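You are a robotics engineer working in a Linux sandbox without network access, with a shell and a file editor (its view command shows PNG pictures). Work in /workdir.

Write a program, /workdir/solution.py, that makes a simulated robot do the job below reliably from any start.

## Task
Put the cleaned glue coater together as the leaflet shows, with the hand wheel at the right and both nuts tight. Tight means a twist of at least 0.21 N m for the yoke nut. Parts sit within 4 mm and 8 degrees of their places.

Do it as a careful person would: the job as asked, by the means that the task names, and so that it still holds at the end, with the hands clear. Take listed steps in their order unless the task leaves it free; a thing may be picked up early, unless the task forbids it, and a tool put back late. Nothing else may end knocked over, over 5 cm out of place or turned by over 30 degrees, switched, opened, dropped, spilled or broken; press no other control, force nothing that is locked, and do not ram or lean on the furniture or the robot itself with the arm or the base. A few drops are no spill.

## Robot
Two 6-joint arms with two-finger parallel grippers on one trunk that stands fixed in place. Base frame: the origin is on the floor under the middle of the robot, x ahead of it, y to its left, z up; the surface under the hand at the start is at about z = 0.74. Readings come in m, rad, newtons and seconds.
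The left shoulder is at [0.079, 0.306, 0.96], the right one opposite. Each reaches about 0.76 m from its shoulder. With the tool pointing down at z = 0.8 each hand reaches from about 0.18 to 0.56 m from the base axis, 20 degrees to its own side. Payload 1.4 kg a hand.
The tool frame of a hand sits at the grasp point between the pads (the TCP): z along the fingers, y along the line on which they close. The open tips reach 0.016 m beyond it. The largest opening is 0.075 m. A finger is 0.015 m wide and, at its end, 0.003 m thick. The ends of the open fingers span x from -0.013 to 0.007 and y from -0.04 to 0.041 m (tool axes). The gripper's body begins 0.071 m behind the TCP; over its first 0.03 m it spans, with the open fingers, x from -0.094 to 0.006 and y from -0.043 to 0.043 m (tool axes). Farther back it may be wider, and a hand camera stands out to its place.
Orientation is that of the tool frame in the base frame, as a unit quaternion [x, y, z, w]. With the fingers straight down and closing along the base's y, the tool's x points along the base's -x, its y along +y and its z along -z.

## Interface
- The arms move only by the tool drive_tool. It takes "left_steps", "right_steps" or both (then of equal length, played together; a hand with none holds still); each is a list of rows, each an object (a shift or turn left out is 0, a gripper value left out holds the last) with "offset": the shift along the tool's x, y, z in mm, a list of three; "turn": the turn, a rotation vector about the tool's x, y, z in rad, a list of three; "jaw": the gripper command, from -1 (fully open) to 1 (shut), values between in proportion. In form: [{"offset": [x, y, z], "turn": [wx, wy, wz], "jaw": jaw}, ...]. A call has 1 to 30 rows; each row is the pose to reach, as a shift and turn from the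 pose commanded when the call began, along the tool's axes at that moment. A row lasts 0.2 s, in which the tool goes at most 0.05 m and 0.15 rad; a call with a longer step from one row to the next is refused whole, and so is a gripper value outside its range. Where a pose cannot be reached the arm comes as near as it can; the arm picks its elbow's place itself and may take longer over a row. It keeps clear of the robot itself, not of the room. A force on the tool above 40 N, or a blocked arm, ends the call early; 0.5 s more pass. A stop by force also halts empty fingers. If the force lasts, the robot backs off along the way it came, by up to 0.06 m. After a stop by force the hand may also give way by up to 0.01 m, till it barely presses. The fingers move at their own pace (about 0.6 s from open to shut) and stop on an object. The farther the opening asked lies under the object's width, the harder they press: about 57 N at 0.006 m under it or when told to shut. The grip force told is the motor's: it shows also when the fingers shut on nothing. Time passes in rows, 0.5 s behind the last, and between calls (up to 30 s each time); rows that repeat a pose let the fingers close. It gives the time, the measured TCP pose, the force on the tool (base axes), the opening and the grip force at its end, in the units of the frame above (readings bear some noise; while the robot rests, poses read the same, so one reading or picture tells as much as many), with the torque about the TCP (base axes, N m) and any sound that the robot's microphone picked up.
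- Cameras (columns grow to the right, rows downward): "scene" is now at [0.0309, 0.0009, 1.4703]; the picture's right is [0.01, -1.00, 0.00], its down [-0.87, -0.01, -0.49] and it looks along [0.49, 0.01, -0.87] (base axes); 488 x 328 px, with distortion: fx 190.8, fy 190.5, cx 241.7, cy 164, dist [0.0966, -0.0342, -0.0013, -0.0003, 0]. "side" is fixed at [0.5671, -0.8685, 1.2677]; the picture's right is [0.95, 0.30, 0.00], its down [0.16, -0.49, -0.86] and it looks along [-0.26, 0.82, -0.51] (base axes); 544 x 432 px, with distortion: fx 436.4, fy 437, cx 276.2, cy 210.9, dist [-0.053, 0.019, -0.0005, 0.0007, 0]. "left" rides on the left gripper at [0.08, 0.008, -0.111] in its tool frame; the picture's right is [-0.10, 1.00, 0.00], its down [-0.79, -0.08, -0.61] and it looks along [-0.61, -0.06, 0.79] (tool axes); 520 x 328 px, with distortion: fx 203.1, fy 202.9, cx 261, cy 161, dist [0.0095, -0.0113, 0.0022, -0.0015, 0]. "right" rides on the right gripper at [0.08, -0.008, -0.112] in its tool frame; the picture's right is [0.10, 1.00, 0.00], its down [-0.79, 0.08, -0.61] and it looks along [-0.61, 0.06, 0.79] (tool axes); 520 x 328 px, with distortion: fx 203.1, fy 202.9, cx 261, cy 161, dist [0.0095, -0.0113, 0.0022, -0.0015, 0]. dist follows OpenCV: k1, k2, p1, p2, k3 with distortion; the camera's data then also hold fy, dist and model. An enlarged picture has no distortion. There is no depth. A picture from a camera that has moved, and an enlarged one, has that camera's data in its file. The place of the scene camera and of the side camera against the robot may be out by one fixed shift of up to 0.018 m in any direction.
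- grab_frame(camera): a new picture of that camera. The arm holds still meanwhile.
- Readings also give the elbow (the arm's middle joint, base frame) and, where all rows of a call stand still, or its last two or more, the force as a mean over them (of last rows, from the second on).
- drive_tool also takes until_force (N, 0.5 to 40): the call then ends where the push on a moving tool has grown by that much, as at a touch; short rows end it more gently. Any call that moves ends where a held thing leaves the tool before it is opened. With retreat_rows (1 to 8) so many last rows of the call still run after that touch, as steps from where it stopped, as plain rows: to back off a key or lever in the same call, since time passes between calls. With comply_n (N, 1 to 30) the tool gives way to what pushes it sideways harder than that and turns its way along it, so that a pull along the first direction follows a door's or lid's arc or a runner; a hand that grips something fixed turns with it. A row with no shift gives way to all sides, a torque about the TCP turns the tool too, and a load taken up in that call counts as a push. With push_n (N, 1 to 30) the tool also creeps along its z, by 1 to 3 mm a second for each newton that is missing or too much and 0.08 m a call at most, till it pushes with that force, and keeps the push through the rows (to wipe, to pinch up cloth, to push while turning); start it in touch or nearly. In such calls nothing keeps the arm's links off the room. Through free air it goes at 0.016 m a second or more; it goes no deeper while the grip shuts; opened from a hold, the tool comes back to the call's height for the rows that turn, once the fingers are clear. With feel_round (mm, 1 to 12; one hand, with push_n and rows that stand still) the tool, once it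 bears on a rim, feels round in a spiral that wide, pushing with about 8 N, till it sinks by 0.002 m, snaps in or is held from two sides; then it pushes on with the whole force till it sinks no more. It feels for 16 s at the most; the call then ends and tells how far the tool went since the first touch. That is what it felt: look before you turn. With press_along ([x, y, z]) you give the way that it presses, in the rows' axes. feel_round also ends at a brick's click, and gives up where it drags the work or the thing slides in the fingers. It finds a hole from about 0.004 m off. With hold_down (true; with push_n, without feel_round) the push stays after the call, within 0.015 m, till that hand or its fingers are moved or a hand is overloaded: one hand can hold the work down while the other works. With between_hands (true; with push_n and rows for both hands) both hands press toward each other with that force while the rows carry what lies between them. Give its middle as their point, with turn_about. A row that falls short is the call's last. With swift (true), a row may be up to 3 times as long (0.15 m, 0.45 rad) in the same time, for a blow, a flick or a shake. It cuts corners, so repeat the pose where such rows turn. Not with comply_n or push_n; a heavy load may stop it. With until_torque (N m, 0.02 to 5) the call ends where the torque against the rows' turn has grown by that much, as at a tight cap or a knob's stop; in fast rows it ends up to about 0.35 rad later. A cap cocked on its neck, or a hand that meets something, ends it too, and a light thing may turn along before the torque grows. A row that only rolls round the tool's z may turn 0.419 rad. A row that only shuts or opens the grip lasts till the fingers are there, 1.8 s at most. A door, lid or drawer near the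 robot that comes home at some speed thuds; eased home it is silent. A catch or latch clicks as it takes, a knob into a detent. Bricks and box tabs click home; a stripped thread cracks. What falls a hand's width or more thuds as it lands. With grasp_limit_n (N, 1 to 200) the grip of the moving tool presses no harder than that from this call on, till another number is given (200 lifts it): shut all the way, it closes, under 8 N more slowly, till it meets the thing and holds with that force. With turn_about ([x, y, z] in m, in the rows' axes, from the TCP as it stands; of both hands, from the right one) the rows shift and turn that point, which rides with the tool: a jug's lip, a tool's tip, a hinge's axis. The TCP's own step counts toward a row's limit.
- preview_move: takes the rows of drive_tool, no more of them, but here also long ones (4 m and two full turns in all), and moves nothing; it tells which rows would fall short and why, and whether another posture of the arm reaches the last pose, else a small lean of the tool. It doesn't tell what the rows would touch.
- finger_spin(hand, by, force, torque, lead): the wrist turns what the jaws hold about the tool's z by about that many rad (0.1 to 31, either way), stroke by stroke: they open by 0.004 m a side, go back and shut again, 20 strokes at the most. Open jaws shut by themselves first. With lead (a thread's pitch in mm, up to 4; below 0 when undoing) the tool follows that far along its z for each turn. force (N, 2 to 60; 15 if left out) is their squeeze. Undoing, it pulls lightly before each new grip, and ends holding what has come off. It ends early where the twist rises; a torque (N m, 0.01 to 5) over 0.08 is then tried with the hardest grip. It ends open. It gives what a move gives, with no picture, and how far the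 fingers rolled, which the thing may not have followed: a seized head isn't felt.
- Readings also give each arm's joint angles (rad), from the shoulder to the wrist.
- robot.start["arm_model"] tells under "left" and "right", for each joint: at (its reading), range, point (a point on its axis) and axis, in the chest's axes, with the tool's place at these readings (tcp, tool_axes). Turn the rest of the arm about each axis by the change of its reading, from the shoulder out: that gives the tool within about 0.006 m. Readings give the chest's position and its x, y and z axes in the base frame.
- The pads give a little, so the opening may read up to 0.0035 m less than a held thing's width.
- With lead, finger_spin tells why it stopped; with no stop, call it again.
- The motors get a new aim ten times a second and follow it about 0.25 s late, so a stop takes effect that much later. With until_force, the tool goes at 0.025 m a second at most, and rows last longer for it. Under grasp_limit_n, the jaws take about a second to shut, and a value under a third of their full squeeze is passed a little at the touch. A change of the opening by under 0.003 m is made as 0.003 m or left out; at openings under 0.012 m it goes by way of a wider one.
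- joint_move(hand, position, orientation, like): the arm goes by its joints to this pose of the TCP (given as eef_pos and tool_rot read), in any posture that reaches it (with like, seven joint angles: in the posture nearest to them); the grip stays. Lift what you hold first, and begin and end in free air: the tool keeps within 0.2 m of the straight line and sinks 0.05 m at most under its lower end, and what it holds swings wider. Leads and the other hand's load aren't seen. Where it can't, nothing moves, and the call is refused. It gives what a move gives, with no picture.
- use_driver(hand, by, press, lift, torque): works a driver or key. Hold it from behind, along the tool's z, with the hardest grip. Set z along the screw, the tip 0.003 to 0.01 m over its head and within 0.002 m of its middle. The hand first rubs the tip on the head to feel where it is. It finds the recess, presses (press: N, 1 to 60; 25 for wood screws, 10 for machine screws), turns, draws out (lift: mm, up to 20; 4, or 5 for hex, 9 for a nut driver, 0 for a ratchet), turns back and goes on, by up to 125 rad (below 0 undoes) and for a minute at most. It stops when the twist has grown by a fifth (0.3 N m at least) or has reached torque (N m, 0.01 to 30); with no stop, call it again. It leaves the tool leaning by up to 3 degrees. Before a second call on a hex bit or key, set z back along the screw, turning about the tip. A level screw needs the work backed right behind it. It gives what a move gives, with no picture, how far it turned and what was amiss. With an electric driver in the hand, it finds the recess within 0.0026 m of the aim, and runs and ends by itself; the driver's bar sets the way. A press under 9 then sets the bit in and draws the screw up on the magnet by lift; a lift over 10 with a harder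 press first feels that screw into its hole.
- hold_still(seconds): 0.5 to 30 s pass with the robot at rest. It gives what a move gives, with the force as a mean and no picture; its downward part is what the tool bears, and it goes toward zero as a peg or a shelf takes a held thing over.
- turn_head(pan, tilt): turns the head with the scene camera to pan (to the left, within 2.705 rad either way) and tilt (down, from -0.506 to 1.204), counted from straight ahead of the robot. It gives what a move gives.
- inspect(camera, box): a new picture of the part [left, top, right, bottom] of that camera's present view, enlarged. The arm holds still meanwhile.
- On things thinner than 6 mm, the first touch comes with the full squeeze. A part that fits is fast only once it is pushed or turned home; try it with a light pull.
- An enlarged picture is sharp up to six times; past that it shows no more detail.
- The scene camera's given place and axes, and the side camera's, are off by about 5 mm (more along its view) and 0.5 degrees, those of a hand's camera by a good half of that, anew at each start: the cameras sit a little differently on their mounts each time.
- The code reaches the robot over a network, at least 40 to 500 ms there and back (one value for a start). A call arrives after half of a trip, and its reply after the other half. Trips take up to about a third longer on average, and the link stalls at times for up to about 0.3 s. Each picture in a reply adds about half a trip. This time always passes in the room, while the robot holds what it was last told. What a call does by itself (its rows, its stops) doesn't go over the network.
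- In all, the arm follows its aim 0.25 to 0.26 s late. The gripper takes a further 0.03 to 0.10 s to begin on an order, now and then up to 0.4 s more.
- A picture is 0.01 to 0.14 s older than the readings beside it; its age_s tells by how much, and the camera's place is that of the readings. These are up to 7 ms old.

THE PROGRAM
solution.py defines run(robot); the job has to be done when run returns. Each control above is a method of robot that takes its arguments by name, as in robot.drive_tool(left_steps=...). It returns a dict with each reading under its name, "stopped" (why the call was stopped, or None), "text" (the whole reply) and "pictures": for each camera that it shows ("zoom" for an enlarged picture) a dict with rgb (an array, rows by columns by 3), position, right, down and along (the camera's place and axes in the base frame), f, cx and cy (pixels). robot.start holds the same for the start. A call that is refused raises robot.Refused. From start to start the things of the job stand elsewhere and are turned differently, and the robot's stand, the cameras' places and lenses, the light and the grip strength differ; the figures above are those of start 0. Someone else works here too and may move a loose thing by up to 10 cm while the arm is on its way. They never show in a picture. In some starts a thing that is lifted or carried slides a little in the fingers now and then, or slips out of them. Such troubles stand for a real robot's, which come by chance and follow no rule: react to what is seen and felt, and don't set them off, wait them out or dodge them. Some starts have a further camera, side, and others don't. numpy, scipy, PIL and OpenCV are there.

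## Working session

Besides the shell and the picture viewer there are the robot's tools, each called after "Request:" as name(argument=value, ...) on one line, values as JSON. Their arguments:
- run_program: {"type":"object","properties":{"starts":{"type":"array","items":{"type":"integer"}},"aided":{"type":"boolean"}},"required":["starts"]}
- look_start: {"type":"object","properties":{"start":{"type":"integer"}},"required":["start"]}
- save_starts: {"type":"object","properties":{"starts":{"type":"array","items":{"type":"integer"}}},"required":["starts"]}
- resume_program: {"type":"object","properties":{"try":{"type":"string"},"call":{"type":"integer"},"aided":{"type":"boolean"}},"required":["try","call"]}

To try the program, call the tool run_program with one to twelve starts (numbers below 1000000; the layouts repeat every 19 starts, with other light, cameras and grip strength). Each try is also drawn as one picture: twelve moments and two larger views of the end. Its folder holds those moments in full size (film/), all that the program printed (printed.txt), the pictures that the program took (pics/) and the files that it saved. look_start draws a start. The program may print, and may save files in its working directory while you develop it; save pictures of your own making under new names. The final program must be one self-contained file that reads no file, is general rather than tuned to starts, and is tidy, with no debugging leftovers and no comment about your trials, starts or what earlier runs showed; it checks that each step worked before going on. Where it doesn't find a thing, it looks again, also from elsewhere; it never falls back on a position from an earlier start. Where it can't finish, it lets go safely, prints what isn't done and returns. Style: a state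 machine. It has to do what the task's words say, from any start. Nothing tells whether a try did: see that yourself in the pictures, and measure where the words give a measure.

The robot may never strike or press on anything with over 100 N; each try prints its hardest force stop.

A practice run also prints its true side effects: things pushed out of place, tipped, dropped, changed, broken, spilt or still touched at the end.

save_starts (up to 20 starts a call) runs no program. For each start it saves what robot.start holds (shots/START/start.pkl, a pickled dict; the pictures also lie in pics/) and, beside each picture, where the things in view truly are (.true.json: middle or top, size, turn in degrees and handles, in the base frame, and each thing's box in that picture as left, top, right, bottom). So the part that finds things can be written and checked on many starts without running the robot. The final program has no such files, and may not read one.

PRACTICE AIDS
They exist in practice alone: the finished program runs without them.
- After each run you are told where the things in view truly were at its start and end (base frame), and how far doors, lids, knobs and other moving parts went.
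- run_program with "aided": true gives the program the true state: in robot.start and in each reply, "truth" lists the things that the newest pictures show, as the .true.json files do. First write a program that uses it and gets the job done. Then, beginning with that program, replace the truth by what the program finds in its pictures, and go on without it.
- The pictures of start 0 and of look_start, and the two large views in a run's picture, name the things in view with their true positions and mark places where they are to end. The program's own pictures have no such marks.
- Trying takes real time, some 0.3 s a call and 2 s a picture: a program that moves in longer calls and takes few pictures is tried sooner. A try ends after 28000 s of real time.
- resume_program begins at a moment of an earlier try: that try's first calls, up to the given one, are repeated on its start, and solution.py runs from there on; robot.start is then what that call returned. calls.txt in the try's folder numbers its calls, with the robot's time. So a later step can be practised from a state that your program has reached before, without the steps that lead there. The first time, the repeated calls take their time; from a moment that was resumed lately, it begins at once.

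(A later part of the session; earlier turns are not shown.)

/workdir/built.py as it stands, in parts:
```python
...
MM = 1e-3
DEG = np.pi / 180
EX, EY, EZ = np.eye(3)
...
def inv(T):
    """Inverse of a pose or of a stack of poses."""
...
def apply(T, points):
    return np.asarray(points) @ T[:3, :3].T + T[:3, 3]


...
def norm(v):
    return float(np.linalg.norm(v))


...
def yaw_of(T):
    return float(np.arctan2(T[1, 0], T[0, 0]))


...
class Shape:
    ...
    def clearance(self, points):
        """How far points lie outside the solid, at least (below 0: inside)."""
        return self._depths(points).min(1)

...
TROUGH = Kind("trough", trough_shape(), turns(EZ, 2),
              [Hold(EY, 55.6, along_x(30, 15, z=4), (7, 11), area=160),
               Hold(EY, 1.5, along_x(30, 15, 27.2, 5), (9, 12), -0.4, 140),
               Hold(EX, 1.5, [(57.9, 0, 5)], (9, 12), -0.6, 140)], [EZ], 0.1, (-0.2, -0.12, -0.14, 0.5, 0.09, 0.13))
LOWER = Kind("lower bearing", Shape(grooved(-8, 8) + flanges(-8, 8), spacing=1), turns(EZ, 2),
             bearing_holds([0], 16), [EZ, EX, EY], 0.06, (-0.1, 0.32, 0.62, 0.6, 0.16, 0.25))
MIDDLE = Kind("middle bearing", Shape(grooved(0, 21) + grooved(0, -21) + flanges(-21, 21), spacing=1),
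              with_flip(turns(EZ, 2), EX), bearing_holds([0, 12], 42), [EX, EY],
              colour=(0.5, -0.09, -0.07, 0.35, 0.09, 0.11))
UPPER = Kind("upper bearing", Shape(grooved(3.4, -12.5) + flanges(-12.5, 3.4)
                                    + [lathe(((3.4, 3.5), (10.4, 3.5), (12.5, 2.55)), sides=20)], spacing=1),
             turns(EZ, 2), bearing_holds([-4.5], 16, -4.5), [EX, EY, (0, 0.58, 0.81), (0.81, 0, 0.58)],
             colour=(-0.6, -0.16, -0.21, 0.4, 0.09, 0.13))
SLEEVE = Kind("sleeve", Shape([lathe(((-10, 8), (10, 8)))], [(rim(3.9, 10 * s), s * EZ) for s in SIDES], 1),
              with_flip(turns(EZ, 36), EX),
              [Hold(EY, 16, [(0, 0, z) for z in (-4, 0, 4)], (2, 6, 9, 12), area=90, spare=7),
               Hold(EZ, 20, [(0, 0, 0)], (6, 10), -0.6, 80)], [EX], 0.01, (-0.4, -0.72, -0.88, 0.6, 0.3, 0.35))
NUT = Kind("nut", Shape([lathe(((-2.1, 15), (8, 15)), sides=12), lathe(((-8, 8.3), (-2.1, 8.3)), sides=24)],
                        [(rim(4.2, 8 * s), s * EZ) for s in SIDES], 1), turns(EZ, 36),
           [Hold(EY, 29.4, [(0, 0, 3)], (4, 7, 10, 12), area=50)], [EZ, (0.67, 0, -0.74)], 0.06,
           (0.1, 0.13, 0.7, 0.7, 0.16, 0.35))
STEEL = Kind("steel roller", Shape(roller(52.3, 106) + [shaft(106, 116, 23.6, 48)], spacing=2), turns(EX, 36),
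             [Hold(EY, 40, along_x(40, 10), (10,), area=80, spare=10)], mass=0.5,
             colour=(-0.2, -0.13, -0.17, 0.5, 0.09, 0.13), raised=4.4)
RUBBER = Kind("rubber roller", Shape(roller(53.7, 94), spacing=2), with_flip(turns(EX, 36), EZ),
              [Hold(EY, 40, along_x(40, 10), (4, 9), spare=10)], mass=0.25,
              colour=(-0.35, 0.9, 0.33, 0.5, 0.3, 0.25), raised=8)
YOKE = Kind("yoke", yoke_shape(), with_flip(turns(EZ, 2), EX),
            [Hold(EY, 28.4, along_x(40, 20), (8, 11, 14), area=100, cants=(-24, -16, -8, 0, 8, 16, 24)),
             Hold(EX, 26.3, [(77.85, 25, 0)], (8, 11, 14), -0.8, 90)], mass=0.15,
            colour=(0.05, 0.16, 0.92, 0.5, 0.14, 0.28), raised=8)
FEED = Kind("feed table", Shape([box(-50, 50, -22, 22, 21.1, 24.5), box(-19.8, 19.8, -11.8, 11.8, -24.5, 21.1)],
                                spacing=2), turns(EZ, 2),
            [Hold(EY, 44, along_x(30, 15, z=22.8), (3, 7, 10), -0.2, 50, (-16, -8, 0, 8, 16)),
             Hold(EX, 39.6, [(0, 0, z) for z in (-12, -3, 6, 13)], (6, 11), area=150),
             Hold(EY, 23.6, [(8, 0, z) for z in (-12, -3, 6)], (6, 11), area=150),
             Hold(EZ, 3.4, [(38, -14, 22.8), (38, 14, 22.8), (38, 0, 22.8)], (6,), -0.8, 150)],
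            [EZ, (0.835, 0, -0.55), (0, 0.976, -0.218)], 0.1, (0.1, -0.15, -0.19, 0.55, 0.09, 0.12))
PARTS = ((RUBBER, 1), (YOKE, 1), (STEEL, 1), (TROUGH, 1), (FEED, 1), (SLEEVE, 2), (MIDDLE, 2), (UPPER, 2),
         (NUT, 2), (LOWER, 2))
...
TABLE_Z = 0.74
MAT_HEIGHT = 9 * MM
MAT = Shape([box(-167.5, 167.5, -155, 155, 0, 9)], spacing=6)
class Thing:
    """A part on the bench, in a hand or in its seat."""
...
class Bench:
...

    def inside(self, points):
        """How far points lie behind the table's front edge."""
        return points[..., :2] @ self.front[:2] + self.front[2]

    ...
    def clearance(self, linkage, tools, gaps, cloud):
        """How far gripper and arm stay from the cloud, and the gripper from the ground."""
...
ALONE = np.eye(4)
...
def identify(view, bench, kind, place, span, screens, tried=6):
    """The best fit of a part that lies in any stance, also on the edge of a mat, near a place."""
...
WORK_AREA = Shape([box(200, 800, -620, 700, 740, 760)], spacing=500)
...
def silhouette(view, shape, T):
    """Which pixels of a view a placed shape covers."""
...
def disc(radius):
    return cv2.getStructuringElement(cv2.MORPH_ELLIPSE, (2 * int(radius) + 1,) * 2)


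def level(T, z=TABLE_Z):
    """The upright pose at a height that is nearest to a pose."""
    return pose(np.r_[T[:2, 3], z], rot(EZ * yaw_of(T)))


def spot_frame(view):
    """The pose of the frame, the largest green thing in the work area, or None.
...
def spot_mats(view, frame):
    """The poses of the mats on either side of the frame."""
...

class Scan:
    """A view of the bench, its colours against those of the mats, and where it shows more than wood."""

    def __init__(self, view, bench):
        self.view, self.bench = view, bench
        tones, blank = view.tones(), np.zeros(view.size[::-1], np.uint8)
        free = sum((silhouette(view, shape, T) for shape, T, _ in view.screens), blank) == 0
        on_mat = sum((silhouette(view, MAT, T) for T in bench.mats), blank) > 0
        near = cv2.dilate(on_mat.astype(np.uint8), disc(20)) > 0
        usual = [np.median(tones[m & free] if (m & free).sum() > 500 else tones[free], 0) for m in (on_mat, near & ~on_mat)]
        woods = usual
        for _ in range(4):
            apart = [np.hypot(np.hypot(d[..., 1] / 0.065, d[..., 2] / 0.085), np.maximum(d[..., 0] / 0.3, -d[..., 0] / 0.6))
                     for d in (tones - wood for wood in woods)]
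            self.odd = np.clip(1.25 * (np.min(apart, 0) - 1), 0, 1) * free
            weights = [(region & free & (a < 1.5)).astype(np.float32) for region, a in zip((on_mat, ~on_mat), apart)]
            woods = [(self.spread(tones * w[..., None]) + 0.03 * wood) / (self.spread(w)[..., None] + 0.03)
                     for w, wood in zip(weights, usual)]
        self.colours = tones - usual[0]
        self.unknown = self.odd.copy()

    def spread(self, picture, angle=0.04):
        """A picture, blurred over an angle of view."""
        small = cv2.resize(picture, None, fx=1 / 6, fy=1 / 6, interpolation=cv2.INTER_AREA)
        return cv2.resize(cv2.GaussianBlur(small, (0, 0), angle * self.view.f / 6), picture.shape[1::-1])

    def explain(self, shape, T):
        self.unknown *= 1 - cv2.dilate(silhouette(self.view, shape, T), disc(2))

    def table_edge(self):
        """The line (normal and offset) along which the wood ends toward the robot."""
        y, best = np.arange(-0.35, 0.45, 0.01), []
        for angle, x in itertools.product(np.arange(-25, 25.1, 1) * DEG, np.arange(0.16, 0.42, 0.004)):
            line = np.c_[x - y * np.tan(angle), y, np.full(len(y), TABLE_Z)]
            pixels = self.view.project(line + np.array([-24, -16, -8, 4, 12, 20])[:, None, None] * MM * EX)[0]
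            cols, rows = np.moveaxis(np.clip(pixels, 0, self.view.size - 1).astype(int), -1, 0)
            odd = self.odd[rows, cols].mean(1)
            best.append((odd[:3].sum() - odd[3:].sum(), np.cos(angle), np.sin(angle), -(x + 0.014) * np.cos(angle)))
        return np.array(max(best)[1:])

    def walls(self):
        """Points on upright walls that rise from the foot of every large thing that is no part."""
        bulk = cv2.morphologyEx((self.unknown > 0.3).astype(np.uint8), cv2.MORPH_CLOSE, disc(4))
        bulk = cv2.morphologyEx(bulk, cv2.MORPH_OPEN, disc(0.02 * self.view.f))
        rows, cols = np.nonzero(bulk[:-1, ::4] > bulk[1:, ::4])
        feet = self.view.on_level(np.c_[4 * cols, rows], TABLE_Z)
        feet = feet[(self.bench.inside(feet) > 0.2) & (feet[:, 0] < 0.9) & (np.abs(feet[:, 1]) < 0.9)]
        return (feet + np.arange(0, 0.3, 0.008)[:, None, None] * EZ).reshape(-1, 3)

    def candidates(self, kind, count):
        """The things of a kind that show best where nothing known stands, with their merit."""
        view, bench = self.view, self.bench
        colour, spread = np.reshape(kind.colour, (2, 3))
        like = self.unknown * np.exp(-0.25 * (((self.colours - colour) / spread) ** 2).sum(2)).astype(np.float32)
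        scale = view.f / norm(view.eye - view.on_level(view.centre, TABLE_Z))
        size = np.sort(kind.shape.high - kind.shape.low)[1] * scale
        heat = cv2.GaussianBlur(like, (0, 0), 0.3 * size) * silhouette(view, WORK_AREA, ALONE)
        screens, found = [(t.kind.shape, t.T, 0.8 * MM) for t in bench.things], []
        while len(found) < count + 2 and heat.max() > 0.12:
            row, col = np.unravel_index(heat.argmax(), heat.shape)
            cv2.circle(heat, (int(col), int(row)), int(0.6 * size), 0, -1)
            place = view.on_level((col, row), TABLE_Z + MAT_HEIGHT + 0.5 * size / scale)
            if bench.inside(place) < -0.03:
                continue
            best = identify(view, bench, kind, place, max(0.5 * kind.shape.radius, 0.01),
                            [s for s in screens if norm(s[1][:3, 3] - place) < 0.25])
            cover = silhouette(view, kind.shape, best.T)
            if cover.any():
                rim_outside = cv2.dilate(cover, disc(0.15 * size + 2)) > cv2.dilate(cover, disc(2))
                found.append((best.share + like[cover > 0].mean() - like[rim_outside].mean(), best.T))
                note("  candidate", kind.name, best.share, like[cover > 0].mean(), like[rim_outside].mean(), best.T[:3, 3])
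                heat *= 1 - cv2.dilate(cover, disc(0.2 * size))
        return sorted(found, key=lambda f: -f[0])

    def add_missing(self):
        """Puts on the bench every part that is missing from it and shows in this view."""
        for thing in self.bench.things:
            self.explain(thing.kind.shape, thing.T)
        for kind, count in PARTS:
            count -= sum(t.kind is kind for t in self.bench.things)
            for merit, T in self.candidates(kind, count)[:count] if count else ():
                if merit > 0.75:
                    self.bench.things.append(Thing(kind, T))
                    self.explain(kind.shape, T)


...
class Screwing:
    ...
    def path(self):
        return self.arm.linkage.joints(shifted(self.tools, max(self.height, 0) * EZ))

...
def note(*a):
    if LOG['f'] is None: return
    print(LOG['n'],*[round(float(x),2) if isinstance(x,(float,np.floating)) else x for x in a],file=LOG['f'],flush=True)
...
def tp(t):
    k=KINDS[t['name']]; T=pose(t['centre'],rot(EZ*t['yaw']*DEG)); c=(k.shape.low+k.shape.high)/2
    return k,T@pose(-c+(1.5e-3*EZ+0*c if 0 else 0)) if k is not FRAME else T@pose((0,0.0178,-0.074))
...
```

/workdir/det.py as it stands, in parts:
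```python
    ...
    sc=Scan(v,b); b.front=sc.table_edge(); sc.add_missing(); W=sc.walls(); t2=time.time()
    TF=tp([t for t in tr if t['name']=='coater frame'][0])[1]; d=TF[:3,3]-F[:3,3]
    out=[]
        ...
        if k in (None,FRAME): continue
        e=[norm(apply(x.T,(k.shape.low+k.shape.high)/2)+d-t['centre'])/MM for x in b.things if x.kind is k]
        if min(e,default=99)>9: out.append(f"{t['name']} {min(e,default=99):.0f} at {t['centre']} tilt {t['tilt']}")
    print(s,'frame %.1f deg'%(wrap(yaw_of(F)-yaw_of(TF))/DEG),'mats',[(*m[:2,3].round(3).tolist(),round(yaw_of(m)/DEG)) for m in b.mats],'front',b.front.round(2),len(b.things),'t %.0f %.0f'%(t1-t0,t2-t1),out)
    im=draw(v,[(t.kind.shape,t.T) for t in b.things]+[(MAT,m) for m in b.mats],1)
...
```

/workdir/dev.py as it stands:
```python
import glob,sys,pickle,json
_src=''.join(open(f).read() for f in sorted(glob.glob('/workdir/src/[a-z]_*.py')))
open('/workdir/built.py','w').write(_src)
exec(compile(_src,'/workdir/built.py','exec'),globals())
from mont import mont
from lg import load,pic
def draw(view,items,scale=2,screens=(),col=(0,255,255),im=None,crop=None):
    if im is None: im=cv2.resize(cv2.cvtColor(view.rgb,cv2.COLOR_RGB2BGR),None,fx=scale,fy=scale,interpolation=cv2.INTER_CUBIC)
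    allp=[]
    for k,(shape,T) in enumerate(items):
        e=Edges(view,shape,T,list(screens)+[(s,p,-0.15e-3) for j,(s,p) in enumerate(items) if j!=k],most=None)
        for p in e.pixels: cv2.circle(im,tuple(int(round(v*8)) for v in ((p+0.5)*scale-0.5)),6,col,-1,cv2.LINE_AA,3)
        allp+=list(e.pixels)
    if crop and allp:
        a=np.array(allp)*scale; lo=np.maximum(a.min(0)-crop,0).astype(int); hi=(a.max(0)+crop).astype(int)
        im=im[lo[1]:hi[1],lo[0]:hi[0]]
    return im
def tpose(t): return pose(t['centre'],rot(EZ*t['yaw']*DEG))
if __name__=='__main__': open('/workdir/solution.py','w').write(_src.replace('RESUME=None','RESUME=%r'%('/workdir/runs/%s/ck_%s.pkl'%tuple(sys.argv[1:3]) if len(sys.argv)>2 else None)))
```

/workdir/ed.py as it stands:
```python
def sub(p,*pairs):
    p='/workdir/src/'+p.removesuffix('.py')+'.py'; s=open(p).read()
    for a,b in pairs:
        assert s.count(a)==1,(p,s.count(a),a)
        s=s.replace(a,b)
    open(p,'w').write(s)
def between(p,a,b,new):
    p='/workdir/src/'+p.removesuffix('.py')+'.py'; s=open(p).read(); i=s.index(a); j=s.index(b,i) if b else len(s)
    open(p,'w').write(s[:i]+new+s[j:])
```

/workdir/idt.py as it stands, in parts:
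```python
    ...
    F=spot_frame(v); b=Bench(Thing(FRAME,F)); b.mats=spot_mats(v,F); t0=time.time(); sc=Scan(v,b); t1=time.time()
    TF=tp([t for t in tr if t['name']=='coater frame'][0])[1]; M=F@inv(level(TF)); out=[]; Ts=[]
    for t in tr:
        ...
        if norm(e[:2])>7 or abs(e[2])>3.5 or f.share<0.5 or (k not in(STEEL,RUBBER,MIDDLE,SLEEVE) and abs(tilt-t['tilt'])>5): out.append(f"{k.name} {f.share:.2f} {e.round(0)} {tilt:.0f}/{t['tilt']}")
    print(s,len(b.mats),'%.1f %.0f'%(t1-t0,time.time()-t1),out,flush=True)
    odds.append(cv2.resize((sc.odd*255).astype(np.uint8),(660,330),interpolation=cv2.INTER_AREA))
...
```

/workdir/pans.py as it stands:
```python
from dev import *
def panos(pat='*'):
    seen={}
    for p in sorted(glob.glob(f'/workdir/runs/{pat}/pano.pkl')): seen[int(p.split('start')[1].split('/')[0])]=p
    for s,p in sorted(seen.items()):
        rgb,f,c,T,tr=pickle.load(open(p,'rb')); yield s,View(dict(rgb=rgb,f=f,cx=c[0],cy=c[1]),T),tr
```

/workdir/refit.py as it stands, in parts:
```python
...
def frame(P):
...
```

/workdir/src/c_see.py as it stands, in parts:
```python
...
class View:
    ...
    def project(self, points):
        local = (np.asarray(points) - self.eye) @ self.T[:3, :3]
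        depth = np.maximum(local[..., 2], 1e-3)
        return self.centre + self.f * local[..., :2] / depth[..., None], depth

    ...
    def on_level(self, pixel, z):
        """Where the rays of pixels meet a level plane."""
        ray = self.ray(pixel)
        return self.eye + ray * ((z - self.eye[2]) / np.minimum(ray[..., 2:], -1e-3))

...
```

```bash
cd /workdir; cat > /tmp/e1.py <<'E'
import sys; sys.path.insert(0,'/workdir')
from ed import *
import re
between('h_survey','class Scan:',None,'''class Scan:
    """A view of the bench, its colours against those of the mats, and where it shows more than wood."""

    def __init__(self, view, bench):
        self.view, self.bench = view, bench
        self.scale = view.f / norm(view.eye - view.on_level(view.centre, TABLE_Z))
        blank = np.zeros(view.size[::-1], np.uint8)
        free = sum((silhouette(view, shape, T) for shape, T, _ in view.screens), blank) == 0
        on_mat = np.minimum(sum((silhouette(view, MAT, T) for T in bench.mats), blank), 1)
        regions = [free & (self.grown(mask, 6 * MM) > 0) for mask in (on_mat, 1 - on_mat)]
        beside = regions[1] & (self.grown(on_mat, 20 * MM) > 0)
        tones = view.tones()
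        woods = usual = [np.median(tones[m if m.sum() > 500 else free], 0) for m in (regions[0], beside)]
        for _ in range(4):
            apart = [np.where(region, self.contrast(tones - wood), 9) for region, wood in zip(regions, woods)]
            weights = [(a < 1.5).astype(np.float32) for a in apart]
            woods = [(self.spread(tones * w[..., None]) + 0.03 * wood) / (self.spread(w)[..., None] + 0.03)
                     for w, wood in zip(weights, usual)]
        self.odd = np.clip(1.25 * (np.minimum(*apart) - 1), 0, 1) * free
        self.colours, self.unknown = tones - usual[0], self.odd.copy()
        for thing in bench.things:
            self.explain(thing)
        bulk = cv2.morphologyEx((self.unknown > 0.3) * (1 - on_mat), cv2.MORPH_CLOSE, disc(4))
        self.bulk = self.grown(1 - self.grown(1 - bulk, 42 * MM), 42 * MM)
        self.unknown *= 1 - self.grown(self.bulk, 18 * MM) * bulk

    @staticmethod
    def contrast(d):
        return np.hypot(np.hypot(d[..., 1] / 0.065, d[..., 2] / 0.085), np.maximum(d[..., 0] / 0.3, -d[..., 0] / 0.6))

    def grown(self, mask, by):
        """A mask, widened by about so many m."""
        return (cv2.distanceTransform(1 - mask, cv2.DIST_L2, 5) <= by * self.scale).astype(np.uint8)

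    def spread(self, picture, by=35 * MM):
        """A picture, blurred over about so many m."""
        small = cv2.resize(picture, None, fx=0.25, fy=0.25, interpolation=cv2.INTER_AREA)
        return cv2.resize(cv2.GaussianBlur(small, (0, 0), by * self.scale / 4), picture.shape[1::-1])

    def explain(self, thing):
        self.unknown *= 1 - self.grown(silhouette(self.view, thing.kind.shape, thing.T), 2 * MM)

    def table_edge(self):
        """The line (normal and offset) along which the wood ends toward the robot."""
        y, best = np.arange(-0.35, 0.45, 0.01), []
        for angle, x in itertools.product(np.arange(-25, 25.1, 1) * DEG, np.arange(0.16, 0.42, 0.004)):
            line = np.c_[x - y * np.tan(angle), y, np.full(len(y), TABLE_Z)]
            pixels = self.view.project(line + np.array([-24, -16, -8, 4, 12, 20])[:, None, None] * MM * EX)[0]
            cols, rows = np.moveaxis(np.clip(pixels, 0, self.view.size - 1).astype(int), -1, 0)
            odd = self.odd[rows, cols].mean(1)
            best.append((odd[:3].sum() - odd[3:].sum(), np.cos(angle), np.sin(angle), -(x + 0.014) * np.cos(angle)))
        return np.array(max(best)[1:])

    def walls(self):
        """Points on upright walls that rise from the foot of every large thing that is no part."""
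        bulk = self.grown(self.bulk, 18 * MM) * (self.odd > 0.3) | self.bulk
        bulk = cv2.morphologyEx(bulk, cv2.MORPH_CLOSE, disc(6)) * self.grown(self.bulk, 18 * MM)
        rows, cols = np.nonzero(bulk[:-1, ::4] > bulk[1:, ::4])
        feet = self.view.on_level(np.c_[4 * cols, rows], TABLE_Z)
        feet = feet[(self.bench.inside(feet) > 0.2) & (feet[:, 0] < 0.9) & (np.abs(feet[:, 1]) < 0.9)]
        return (feet + np.arange(0, 0.3, 0.008)[:, None, None] * EZ).reshape(-1, 3)

    def candidates(self, kind, count):
        """The things of a kind that show best where nothing known stands, with their merit."""
        view, bench = self.view, self.bench
        colour, spread = np.reshape(kind.colour, (2, 3)).astype(np.float32)
        like = self.unknown / (1 + (((self.colours - colour) / spread) ** 2).sum(2) / 8) ** 2
        size = np.sort(kind.shape.high - kind.shape.low)[1]
        heat = self.spread(like, 0.3 * size) * silhouette(view, WORK_AREA, ALONE)
        heat -= 0.4 * self.spread(like, size)
        screens, found = [(t.kind.shape, t.T, 0.8 * MM) for t in bench.things], []
        while len(found) < count + 4 and sum(merit > 1.25 for merit, _ in found) < count and heat.max() > 0.06:
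            row, col = np.unravel_index(heat.argmax(), heat.shape)
            cv2.circle(heat, (int(col), int(row)), int(0.6 * size * self.scale) + 1, 0, -1)
            place = view.on_level((col, row), TABLE_Z + MAT_HEIGHT + 0.5 * size)
            if bench.inside(place) < -0.03:
                continue
            best = identify(view, bench, kind, place, max(0.8 * kind.shape.radius, 0.014),
                            [s for s in screens if norm(s[1][:3, 3] - place) < 0.25])
            cover = silhouette(view, kind.shape, best.T)
            if cover.any():
                around = self.grown(cover, 0.15 * size + 2 * MM)
                spill = self.unknown[around > self.grown(cover, 2 * MM)].mean()
                found.append((best.share + like[cover > 0].mean() - spill, Thing(kind, best.T)))
                note("  candidate", kind.name, found[-1][0], best.share, like[cover > 0].mean(), spill, best.T[:3, 3])
                heat *= 1 - around
        return found

    def add_missing(self):
        """Puts on the bench every part that is missing from it and shows in this view."""
        bench = self.bench
        for kinds, least in itertools.product((LARGE_PARTS, SMALL_PARTS), (1.05, 0.7)):
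            found = [f for kind in kinds if bench.lacks(kind) for f in self.candidates(kind, bench.lacks(kind))]
            for merit, thing in sorted(found, key=lambda f: -f[0]):
                crowded = any(t.kind.shape.clearance(apply(inv(t.T), thing.cloud)).min() < -3 * MM
                              for t in bench.things if t.kind in kinds)
                if merit > least and bench.lacks(thing.kind) and not crowded:
                    bench.things.append(thing)
                    self.explain(thing)
''')
between('b_parts','PARTS = (','STANDS','''LARGE_PARTS, SMALL_PARTS = (RUBBER, YOKE, STEEL, TROUGH, FEED), (SLEEVE, MIDDLE, UPPER, NUT, LOWER)
''')
sub('d_reach',('''    def inside(self, points):''','''    def lacks(self, kind):
        """How many parts of a kind are not accounted for."""
        return 1 + (kind in SMALL_PARTS) - sum(t.kind is kind for t in self.things)

    def inside(self, points):'''))
sub('b_parts',('(-0.2, -0.12, -0.14, 0.5, 0.09, 0.13))\nLOWER','(-0.27, -0.12, -0.15, 0.35, 0.09, 0.12))\nLOWER'),
('(-0.1, 0.32, 0.62, 0.6, 0.16, 0.25)','(-0.2, 0.26, 0.52, 0.55, 0.17, 0.26)'),
('(0.5, -0.09, -0.07, 0.35, 0.09, 0.11)','(0.3, -0.1, -0.09, 0.4, 0.07, 0.09)'),
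('(-0.6, -0.16, -0.21, 0.4, 0.09, 0.13)','(-0.6, -0.15, -0.2, 0.42, 0.08, 0.1)'),
('(-0.4, -0.72, -0.88, 0.6, 0.3, 0.35)','(-0.35, -0.72, -0.88, 0.5, 0.22, 0.24)'),
('(0.1, 0.13, 0.7, 0.7, 0.16, 0.35)','(0.15, 0.09, 0.55, 0.6, 0.17, 0.38)'),
('(-0.2, -0.13, -0.17, 0.5, 0.09, 0.13), raised','(-0.2, -0.13, -0.17, 0.35, 0.08, 0.1), raised'),
('(-0.35, 0.9, 0.33, 0.5, 0.3, 0.25)','(-0.4, 0.85, 0.3, 0.4, 0.3, 0.2)'),
('(0.05, 0.16, 0.92, 0.5, 0.14, 0.28)','(0, 0.15, 0.92, 0.4, 0.1, 0.2)'),
('(0.1, -0.15, -0.19, 0.55, 0.09, 0.12)','(0.15, -0.14, -0.17, 0.35, 0.08, 0.11)'))
E
python3 /tmp/e1.py; python3 - <<'E'
s=open('/workdir/det.py').read()
s=s.replace("d=TF[:3,3]-F[:3,3]","M=F@inv(level(TF))").replace("(k.shape.low+k.shape.high)/2)+d-t['centre'])","(k.shape.low+k.shape.high)/2)-apply(M,np.array(t['centre'])))")
s=s.replace("'mats',[(*m[:2,3].round(3).tolist(),round(yaw_of(m)/DEG)) for m in b.mats],'front',b.front.round(2),","'front %.0f mm %.1f deg'%(1000*b.inside(b.mats[0][:3,3]),(np.arctan2(b.front[1],b.front[0])-yaw_of(b.mats[0]))/DEG),").replace(",out)",",out,flush=True)").replace(">9:",">7:")
open('/workdir/det.py','w').write(s)
E
(OMP_NUM_THREADS=1 python3 det.py 0 1 4 9 11 18 21 22 24 > /tmp/d1 2>&1 &  OMP_NUM_THREADS=1 python3 det.py 25 26 27 29 31 32 33 34 35 > /tmp/d2 2>&1; wait); cat /tmp/d1 /tmp/d2
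```

```text
0 frame 0.4 deg front 200 mm -0.0 deg 15 t 2 47 ['upper bearing 166 at [0.476, -0.287, 0.761] tilt 0']
1 frame 0.1 deg front 183 mm 2.1 deg 16 t 2 43 ['middle bearing 70 at [0.387, -0.323, 0.77] tilt 0', 'upper bearing 112 at [0.426, -0.225, 0.761] tilt 0']
4 frame -0.1 deg front 205 mm 2.3 deg 16 t 2 26 []
9 frame 0.3 deg front 204 mm -0.1 deg 16 t 2 18 []
11 frame 0.0 deg front 199 mm 0.3 deg 15 t 2 43 ['middle bearing 259 at [0.588, -0.322, 0.77] tilt 0']
18 frame -0.5 deg front 217 mm 0.3 deg 16 t 2 25 []
21 frame 0.4 deg front 197 mm 0.0 deg 12 t 2 45 ['lower bearing 198 at [0.454, -0.107, 0.75] tilt 90', 'middle bearing 235 at [0.424, -0.245, 0.77] tilt 0', 'yoke nut 99 at [0.7, -0.329, 0.748] tilt 0', 'yoke nut 99 at [0.618, -0.379, 0.757] tilt 0']
22 frame 0.3 deg front 193 mm 0.1 deg 15 t 2 51 ['rubber roller 99 at [0.559, 0.368, 0.777] tilt 9', 'middle bearing 113 at [0.452, -0.184, 0.77] tilt 0']
24 frame 0.8 deg front 200 mm -0.7 deg 16 t 2 46 ['middle bearing 143 at [0.471, -0.365, 0.77] tilt 0']
25 frame 0.3 deg front 191 mm 1.1 deg 13 t 2 47 ['lower bearing 195 at [0.519, -0.205, 0.757] tilt 0', 'yoke nut 99 at [0.638, -0.205, 0.757] tilt 0', 'yoke nut 99 at [0.608, -0.378, 0.757] tilt 0']
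26 frame 0.7 deg front 203 mm -0.4 deg 16 t 2 23 []
27 frame 0.2 deg front 354 mm 0.1 deg 16 t 2 22 ['middle bearing 13 at [0.563, -0.468, 0.75] tilt 90']
29 frame 0.2 deg front 199 mm 0.1 deg 16 t 2 35 ['middle bearing 174 at [0.515, -0.195, 0.77] tilt 0']
31 frame 0.7 deg front 205 mm -6.3 deg 14 t 2 42 ['middle bearing 143 at [0.343, -0.199, 0.77] tilt 0', 'spring sleeve 99 at [0.466, -0.243, 0.759] tilt 0', 'spring sleeve 99 at [0.524, -0.326, 0.759] tilt 0']
32 frame 0.6 deg front 344 mm -4.0 deg 16 t 2 26 []
33 frame -0.2 deg front 204 mm -0.3 deg 16 t 2 28 ['spring sleeve 10 at [0.597, -0.4, 0.75] tilt 0']
34 frame -0.1 deg front 189 mm -6.2 deg 16 t 2 23 []
35 frame -0.2 deg front 195 mm 0.4 deg 16 t 2 25 ['middle bearing 167 at [0.444, -0.308, 0.77] tilt 0']
```

```bash
cd /workdir; (OMP_NUM_THREADS=1 python3 det.py -v 21 > /tmp/d1 2>&1 &  OMP_NUM_THREADS=1 python3 det.py -v 31 > /tmp/d2 2>&1; wait); cat /tmp/d1 /tmp/d2 | sed 's/0   candidate//' | awk '!s[$0]++' | grep -v -E "trough|yoke [0-9]|steel|rubber" | cut -c1-100 | head -110; python3 -c "
import cv2,numpy as np
a=[cv2.resize(cv2.imread(f'v/det{s}.png'),(1000,500),interpolation=cv2.INTER_AREA) for s in (21,31,22,27)]
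cv2.imwrite('v/a.png',np.vstack([np.hstack(a[:2]),np.hstack(a[2:])]))"
```

```text
0 spot frame 0.74 [0.523 0.021 0.748] -93.63
0 mat 0.73 [ 0.455 -0.288  0.74 ] -0.04
0 mat 0.72 [0.456 0.302 0.74 ] -0.06
 feed table 1.77 0.89 0.91 0.03 [0.323 0.259 0.773]
 sleeve 1.35 0.83 0.64 0.13 [ 0.509 -0.277  0.759]
 sleeve 1.38 0.86 0.61 0.1 [ 0.36  -0.235  0.759]
 middle bearing 1.08 0.63 0.59 0.14 [ 0.376 -0.478  0.756]
 middle bearing 0.5 0.23 0.32 0.05 [ 0.603 -0.372  0.77 ]
 middle bearing 0.65 0.53 0.25 0.13 [ 0.424 -0.248  0.77 ]
 middle bearing 0.53 0.43 0.2 0.1 [ 0.462 -0.117  0.754]
 middle bearing 0.37 0.24 0.14 0.01 [ 0.416 -0.413  0.765]
 middle bearing 0.34 0.2 0.15 0.01 [ 0.445 -0.361  0.77 ]
 upper bearing 1.11 0.63 0.61 0.12 [ 0.418 -0.422  0.761]
 upper bearing 0.94 0.61 0.54 0.2 [ 0.461 -0.375  0.761]
 upper bearing 0.56 0.44 0.32 0.2 [0.299 0.668 0.75 ]
 upper bearing 0.39 0.55 0.22 0.39 [ 0.372 -0.471  0.756]
 upper bearing 0.43 0.41 0.26 0.25 [0.306 0.688 0.75 ]
 upper bearing 0.62 0.48 0.29 0.16 [ 0.388 -0.495  0.753]
 nut 0.21 0.12 0.46 0.38 [0.596 0.411 0.76 ]
 nut 0.1 0.04 0.53 0.46 [0.54  0.406 0.76 ]
 nut 0.38 0.22 0.31 0.15 [ 0.228 -0.569  0.751]
 nut 0.43 0.34 0.48 0.39 [ 0.366 -0.28   0.761]
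 nut 0.29 0.22 0.5 0.43 [0.49  0.664 0.751]
 nut -0.31 0.07 0.45 0.82 [0.531 0.416 0.76 ]
 lower bearing 0.27 0.22 0.22 0.17 [ 0.231 -0.565  0.748]
 lower bearing 0.22 0.19 0.46 0.43 [0.494 0.67  0.748]
 lower bearing -0.16 0.07 0.21 0.44 [0.498 0.301 0.757]
 lower bearing 0.92 0.66 0.47 0.21 [ 0.371 -0.289  0.757]
 lower bearing -0.17 0.06 0.22 0.45 [0.498 0.332 0.757]
 lower bearing 0.05 0.25 0.14 0.34 [ 0.245 -0.603  0.756]
 middle bearing 0.57 0.48 0.09 0.0 [0.654 0.13  0.753]
 upper bearing 0.23 0.34 0.08 0.19 [ 0.429 -0.245  0.765]
 upper bearing 0.94 0.6 0.54 0.2 [ 0.461 -0.376  0.761]
21 frame 0.4 deg front 197 mm 0.0 deg 12 t 2 46 ['lower bearing 198 at [0.454, -0.107, 0.75] tilt 90
0 spot frame 0.7 [0.572 0.015 0.749] -89.34
0 mat 0.8 [ 0.503 -0.281  0.74 ] 6.28
0 mat 0.72 [0.506 0.328 0.74 ] 3.42
 feed table 0.89 0.62 0.3 0.03 [0.368 0.125 0.77 ]
 feed table 0.48 0.47 0.12 0.11 [ 0.353 -0.371  0.774]
 feed table 0.75 0.44 0.49 0.18 [0.465 0.333 0.773]
 feed table 0.41 0.53 0.38 0.5 [0.348 0.417 0.775]
 feed table 0.31 0.54 0.02 0.25 [ 0.299 -0.237  0.761]
 feed table 0.41 0.44 0.0 0.03 [0.543 0.337 0.774]
 sleeve 0.18 0.33 0.68 0.83 [ 0.271 -0.24   0.748]
 sleeve 0.35 0.35 0.81 0.81 [ 0.274 -0.108  0.748]
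 sleeve 0.18 0.28 0.72 0.82 [ 0.27  -0.148  0.748]
 sleeve 0.12 0.27 0.72 0.87 [ 0.27  -0.191  0.748]
 sleeve 0.23 0.28 0.83 0.88 [ 0.273 -0.12   0.748]
 middle bearing 1.25 0.71 0.53 0.0 [ 0.368 -0.343  0.77 ]
 middle bearing 1.23 0.68 0.57 0.02 [ 0.344 -0.2    0.77 ]
 middle bearing 0.32 0.29 0.16 0.13 [ 0.424 -0.234  0.765]
 middle bearing 0.28 0.27 0.12 0.11 [ 0.484 -0.324  0.759]
 middle bearing 1.25 0.72 0.53 0.0 [ 0.368 -0.343  0.77 ]
 upper bearing 0.54 0.48 0.38 0.32 [ 0.381 -0.356  0.762]
 upper bearing 1.25 0.66 0.63 0.03 [ 0.418 -0.233  0.761]
 upper bearing 0.51 0.58 0.42 0.49 [ 0.346 -0.199  0.765]
 upper bearing 1.19 0.59 0.6 0.0 [ 0.482 -0.317  0.761]
 upper bearing 0.37 0.18 0.89 0.71 [0.269 0.025 0.753]
 upper bearing 0.34 0.18 0.88 0.72 [0.269 0.091 0.753]
 nut 0.68 0.43 0.48 0.23 [ 0.517 -0.154  0.76 ]
 nut 1.41 0.76 0.66 0.01 [ 0.635 -0.177  0.757]
 nut 0.65 0.4 0.6 0.35 [ 0.532 -0.433  0.759]
 nut 1.34 0.75 0.61 0.02 [ 0.644 -0.233  0.757]
 lower bearing 1.42 0.67 0.75 0.0 [ 0.533 -0.432  0.757]
 lower bearing 1.34 0.67 0.69 0.02 [ 0.526 -0.154  0.757]
31 frame 0.7 deg front 205 mm -6.3 deg 14 t 2 42 ['middle bearing 143 at [0.343, -0.199, 0.77] tilt 
```

View /workdir/v/a.png

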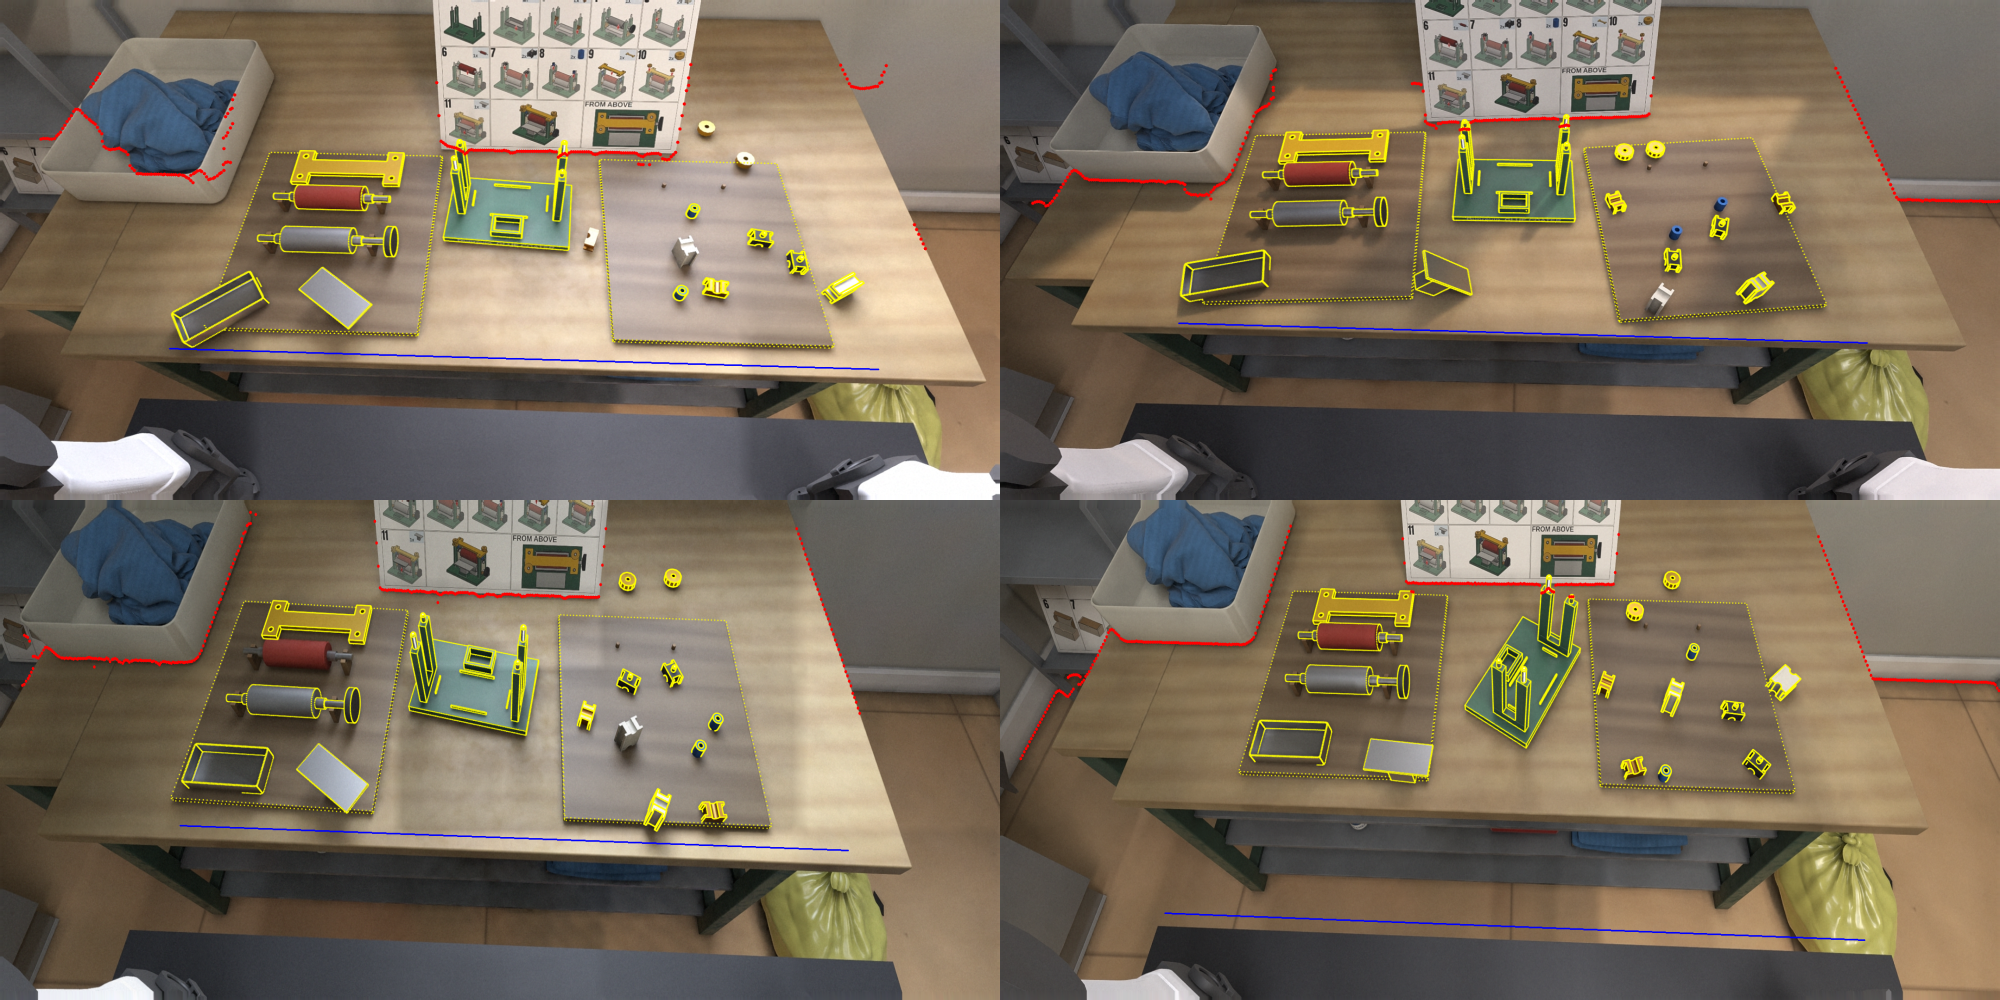

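```bash
cd /workdir; cat > /tmp/e1.py <<'E'
import sys; sys.path.insert(0,'/workdir')
from ed import *
between('h_survey','''        self.colours, self.unknown =''','''    @staticmethod
    def contrast''','''        self.colours = tones - usual[0]
        self.unknown = (free & (silhouette(view, WORK_AREA, ALONE) > 0)).astype(np.uint8)
        slopes = sum(cv2.Sobel(tones, cv2.CV_32F, *way) ** 2 for way in ((1, 0), (0, 1))).sum(2)
        self.crisp = slopes / (slopes + 0.3)
        self.covered, self.tried = 1 - free.astype(np.uint8), []
        for thing in bench.things:
            self.explain(thing)
        bulk = cv2.morphologyEx((self.odd > 0.3) * (1 - on_mat) * (1 - self.covered), cv2.MORPH_CLOSE, disc(4))
        core = 1 - self.grown(1 - bulk, 42 * MM)
        self.bulk = self.grown(core, 42 * MM) | self.grown(core, 60 * MM) * bulk
        self.unknown *= 1 - self.grown(self.bulk, 3 * MM)

''')
between('h_survey','''    def explain(''',None,'''    def explain(self, thing):
        cover = silhouette(self.view, thing.kind.shape, thing.T)
        self.covered |= cover
        self.unknown *= 1 - self.grown(cover, 2.5 * MM)

    def table_edge(self):
        """The line (normal and offset) along which the wood ends toward the robot."""
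        y, best = np.arange(-0.35, 0.45, 0.01), []
        near = np.mean([T[0, 3] for T in self.bench.mats or [self.bench.frame.T]]) + MAT.low[0]
        for angle, x in itertools.product(np.arange(-25, 25.1, 1) * DEG, near + np.arange(-0.13, 0.02, 0.004)):
            line = np.c_[x - y * np.tan(angle), y, np.full(len(y), TABLE_Z)]
            pixels = self.view.project(line + np.array([-24, -16, -8, 4, 12, 20])[:, None, None] * MM * EX)[0]
            cols, rows = np.moveaxis(np.clip(pixels, 0, self.view.size - 1).astype(int), -1, 0)
            odd = self.odd[rows, cols].mean(1)
            best.append((odd[:3].sum() - odd[3:].sum(), np.cos(angle), np.sin(angle), -(x + 0.014) * np.cos(angle)))
        return np.array(max(best)[1:])

    def walls(self):
        """Points on upright walls that rise from the foot of every large thing that is no part."""
        rows, cols = np.nonzero(self.bulk[:-1, ::4] > (self.bulk | self.covered)[1:, ::4])
        feet = self.view.on_level(np.c_[4 * cols, rows], TABLE_Z)
        feet = feet[(self.bench.inside(feet) > 0.2) & (feet[:, 0] < 0.9) & (np.abs(feet[:, 1]) < 0.9)]
        return (feet + np.arange(0, 0.3, 0.008)[:, None, None] * EZ).reshape(-1, 3)

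    def candidates(self, kind, count):
        """The things of a kind that show best where nothing known stands, with their merit."""
        view, bench = self.view, self.bench
        colour, spread = np.reshape(kind.colour, (2, 3)).astype(np.float32)
        like = (0.2 + 0.8 * self.odd) / (1 + (((self.colours - colour) / spread) ** 2).sum(2) / 8) ** 2
        size = np.sort(kind.shape.high - kind.shape.low)[1]
        heat = self.spread(like * self.unknown, 0.3 * size) * self.spread(self.crisp * self.unknown, 0.4 * size) ** 0.7
        screens, found = [(t.kind.shape, t.T, 0.8 * MM) for t in bench.things], []
        while len(found) < count + 3 and sum(merit > self.SURE for merit, _ in found) < count and heat.max() > 0.01:
            row, col = np.unravel_index(heat.argmax(), heat.shape)
            cv2.circle(heat, (int(col), int(row)), int(0.6 * size * self.scale) + 1, 0, -1)
            place = view.on_level((col, row), TABLE_Z + MAT_HEIGHT + 0.5 * size)
            if bench.inside(place) < 0 or any(k is kind and norm(p - place) < 0.5 * size for k, p in self.tried):
                continue
            self.tried.append((kind, place))
            best = identify(view, bench, kind, place, max(0.8 * kind.shape.radius, 0.014),
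                            [s for s in screens if norm(s[1][:3, 3] - place) < 0.25])
            cover = silhouette(view, kind.shape, best.T)
            if cover.any() and all(norm(t.place - best.T[:3, 3]) > 0.6 * size for _, t in found):
                around = self.grown(cover, 0.15 * size + 2 * MM)
                spill = (self.odd * self.unknown)[around > self.grown(cover, 2 * MM)].mean()
                found.append((best.share + 0.5 * like[cover > 0].mean() - 0.5 * spill, Thing(kind, best.T)))
                note("  candidate", kind.name, found[-1][0], best.share, like[cover > 0].mean(), spill, best.T[:3, 3])
                heat *= 1 - around
        return found

    def add_missing(self):
        """Puts on the bench every part that is missing from it and shows in this view."""
        bench = self.bench
        for kinds in (LARGE_PARTS, SMALL_PARTS):
            found = []
            for least in (self.SURE, 0.72, 0.55):
                found += [f for kind in kinds if bench.lacks(kind) for f in self.candidates(kind, bench.lacks(kind))]
                for merit, thing in sorted(found, key=lambda f: -f[0]):
                    if merit > least and bench.lacks(thing.kind):
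                        if self.covered[silhouette(self.view, thing.kind.shape, thing.T) > 0].mean() < 0.45:
                            bench.things.append(thing)
                            self.explain(thing)
                            note("found", thing.kind.name, merit, thing.place)
''')
sub('h_survey',('''where it shows more than wood."""
''','''where it shows more than wood."""

    SURE = 0.85
'''))
E
python3 /tmp/e1.py; cat > detall.sh <<'E'
(OMP_NUM_THREADS=1 python3 det.py -v 0 1 4 9 11 18 21 22 24 > /tmp/d1 2>&1 &  OMP_NUM_THREADS=1 python3 det.py -v 25 26 27 29 31 32 33 34 35 > /tmp/d2 2>&1; wait); cat /tmp/d1 /tmp/d2 | grep -v -E "candidate|spot frame| mat " | awk '/found/{m=0; for(i=1;i<=NF;i++) if($i ~ /^[01]\.[0-9]+$/){m=$i;break}; if(m<0.75) printf "%s %s; ",$3,m; next} {print}'
E
bash detall.sh
```

```text
lower 0.73; 0 frame 0.4 deg front 198 mm -0.0 deg 16 t 2 55 []
middle 0.68; middle 0.61; 1 frame 0.1 deg front 183 mm 2.1 deg 16 t 2 56 []
4 frame -0.1 deg front 207 mm 2.3 deg 16 t 2 34 []
9 frame 0.3 deg front 201 mm -0.1 deg 16 t 2 19 []
middle 0.64; 11 frame 0.0 deg front 197 mm 0.3 deg 16 t 2 53 []
18 frame -0.5 deg front 220 mm -0.7 deg 16 t 2 23 []
rubber 0.67; middle 0.63; 21 frame 0.4 deg front 191 mm 0.0 deg 16 t 2 76 []
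rubber 0.61; middle 0.7; 22 frame 0.3 deg front 194 mm 0.1 deg 16 t 2 77 []
lower 0.7; 24 frame 0.8 deg front 200 mm 0.3 deg 16 t 2 62 []
middle 0.73; 25 frame 0.3 deg front 189 mm 1.1 deg 16 t 2 49 []
26 frame 0.7 deg front 202 mm -0.4 deg 16 t 2 17 []
27 frame 0.2 deg front 199 mm 0.1 deg 16 t 2 25 ['middle bearing 13 at [0.563, -0.468, 0.75] tilt 90']
middle 0.68; 29 frame 0.2 deg front 198 mm 0.1 deg 16 t 2 43 ['spring sleeve 12 at [0.533, -0.402, 0.747] tilt 90']
31 frame 0.7 deg front 197 mm -5.3 deg 16 t 2 27 []
32 frame 0.6 deg front 193 mm -4.0 deg 16 t 2 24 []
33 frame -0.2 deg front 204 mm -0.3 deg 16 t 2 22 ['spring sleeve 10 at [0.597, -0.4, 0.75] tilt 0']
34 frame -0.1 deg front 189 mm -6.2 deg 16 t 2 19 []
35 frame -0.2 deg front 194 mm 0.4 deg 16 t 2 34 []
```

```bash
cd /workdir; cat > /tmp/m.py <<'E'
import sys; sys.path.insert(0,'/workdir')
from pans import *
R=[];L=[]
for s,v,tr in panos():
    if s not in (0,4,22,26,31,32,34): continue
    F=spot_frame(v); mats=spot_mats(v,F); TF=tp([t for t in tr if t['name']=='coater frame'][0])[1]; M=F@inv(level(TF))
    print(s,[(t['name'][:5],(apply(inv(mats[1])@M,np.array(t['centre']))/MM).round(0).tolist()) for t in tr if t['name'] in('steel roller','rubber roller','yoke')])
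    for m,acc in zip(mats,(R,L)):
        x,y=np.meshgrid(np.arange(180,-180,-0.5)*MM,np.arange(170,-170,-0.5)*MM,indexing='ij')
        px=v.project(apply(m,np.stack([x,y,0*x+(0.017 if acc is R else 0.009)],-1)))[0].astype(np.float32)
        acc.append(cv2.remap(v.rgb,px,None,cv2.INTER_LINEAR))
im=np.median(R,0).astype(np.uint8)[:300,:,::-1].copy()
g=im.mean(2); g=cv2.GaussianBlur(g,(0,0),3)-cv2.GaussianBlur(g,(0,0),12)
for half in (slice(100,340),slice(340,600)):
    r,c=np.unravel_index(np.abs(g[60:,half]).argmax(),g[60:,half].shape); print(180-(r+60)/2,170-(c+half.start)/2)
side=cv2.imread(sorted(glob.glob('/workdir/runs/021_start11/film/*'))[-1]); print(sorted(glob.glob('/workdir/runs/021_start11/film/*'))[-3:],side.shape)
cv2.imwrite('/workdir/v/a.png',im)
E
python3 /tmp/m.py; ls runs/019_start11/pics | tail -5;  ls runs/019_start11/pics | grep -E "side|scene" | tail -4
```

```text
0 [('steel', [-32.0, -2.0, 37.0]), ('rubbe', [48.0, 10.0, 37.0]), ('yoke', [123.0, 0.0, 21.0])]
4 [('steel', [-30.0, -2.0, 37.0]), ('rubbe', [50.0, 9.0, 37.0]), ('yoke', [124.0, -1.0, 21.0])]
22 [('steel', [-33.0, -2.0, 37.0]), ('rubbe', [47.0, 9.0, 37.0]), ('yoke', [121.0, 0.0, 21.0])]
26 [('steel', [-31.0, -2.0, 37.0]), ('rubbe', [49.0, 9.0, 37.0]), ('yoke', [123.0, -0.0, 21.0])]
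31 [('steel', [-31.0, -2.0, 37.0]), ('rubbe', [49.0, 9.0, 37.0]), ('yoke', [124.0, -1.0, 21.0])]
32 [('steel', [-31.0, -2.0, 37.0]), ('rubbe', [49.0, 10.0, 37.0]), ('yoke', [123.0, 1.0, 21.0])]
34 [('steel', [-30.0, -1.0, 37.0]), ('rubbe', [50.0, 10.0, 37.0]), ('yoke', [124.0, 0.0, 21.0])]
103.5 54.0
104.0 -45.5
['/workdir/runs/021_start11/film/09_1713s.png', '/workdir/runs/021_start11/film/10_1719s.png', '/workdir/runs/021_start11/film/11_1719s.png'] (400, 640, 3)
796_zoom.png
806_zoom.json
806_zoom.png
807_zoom.json
807_zoom.png
744_side.json
744_side.png
782_side.json
782_side.png
```

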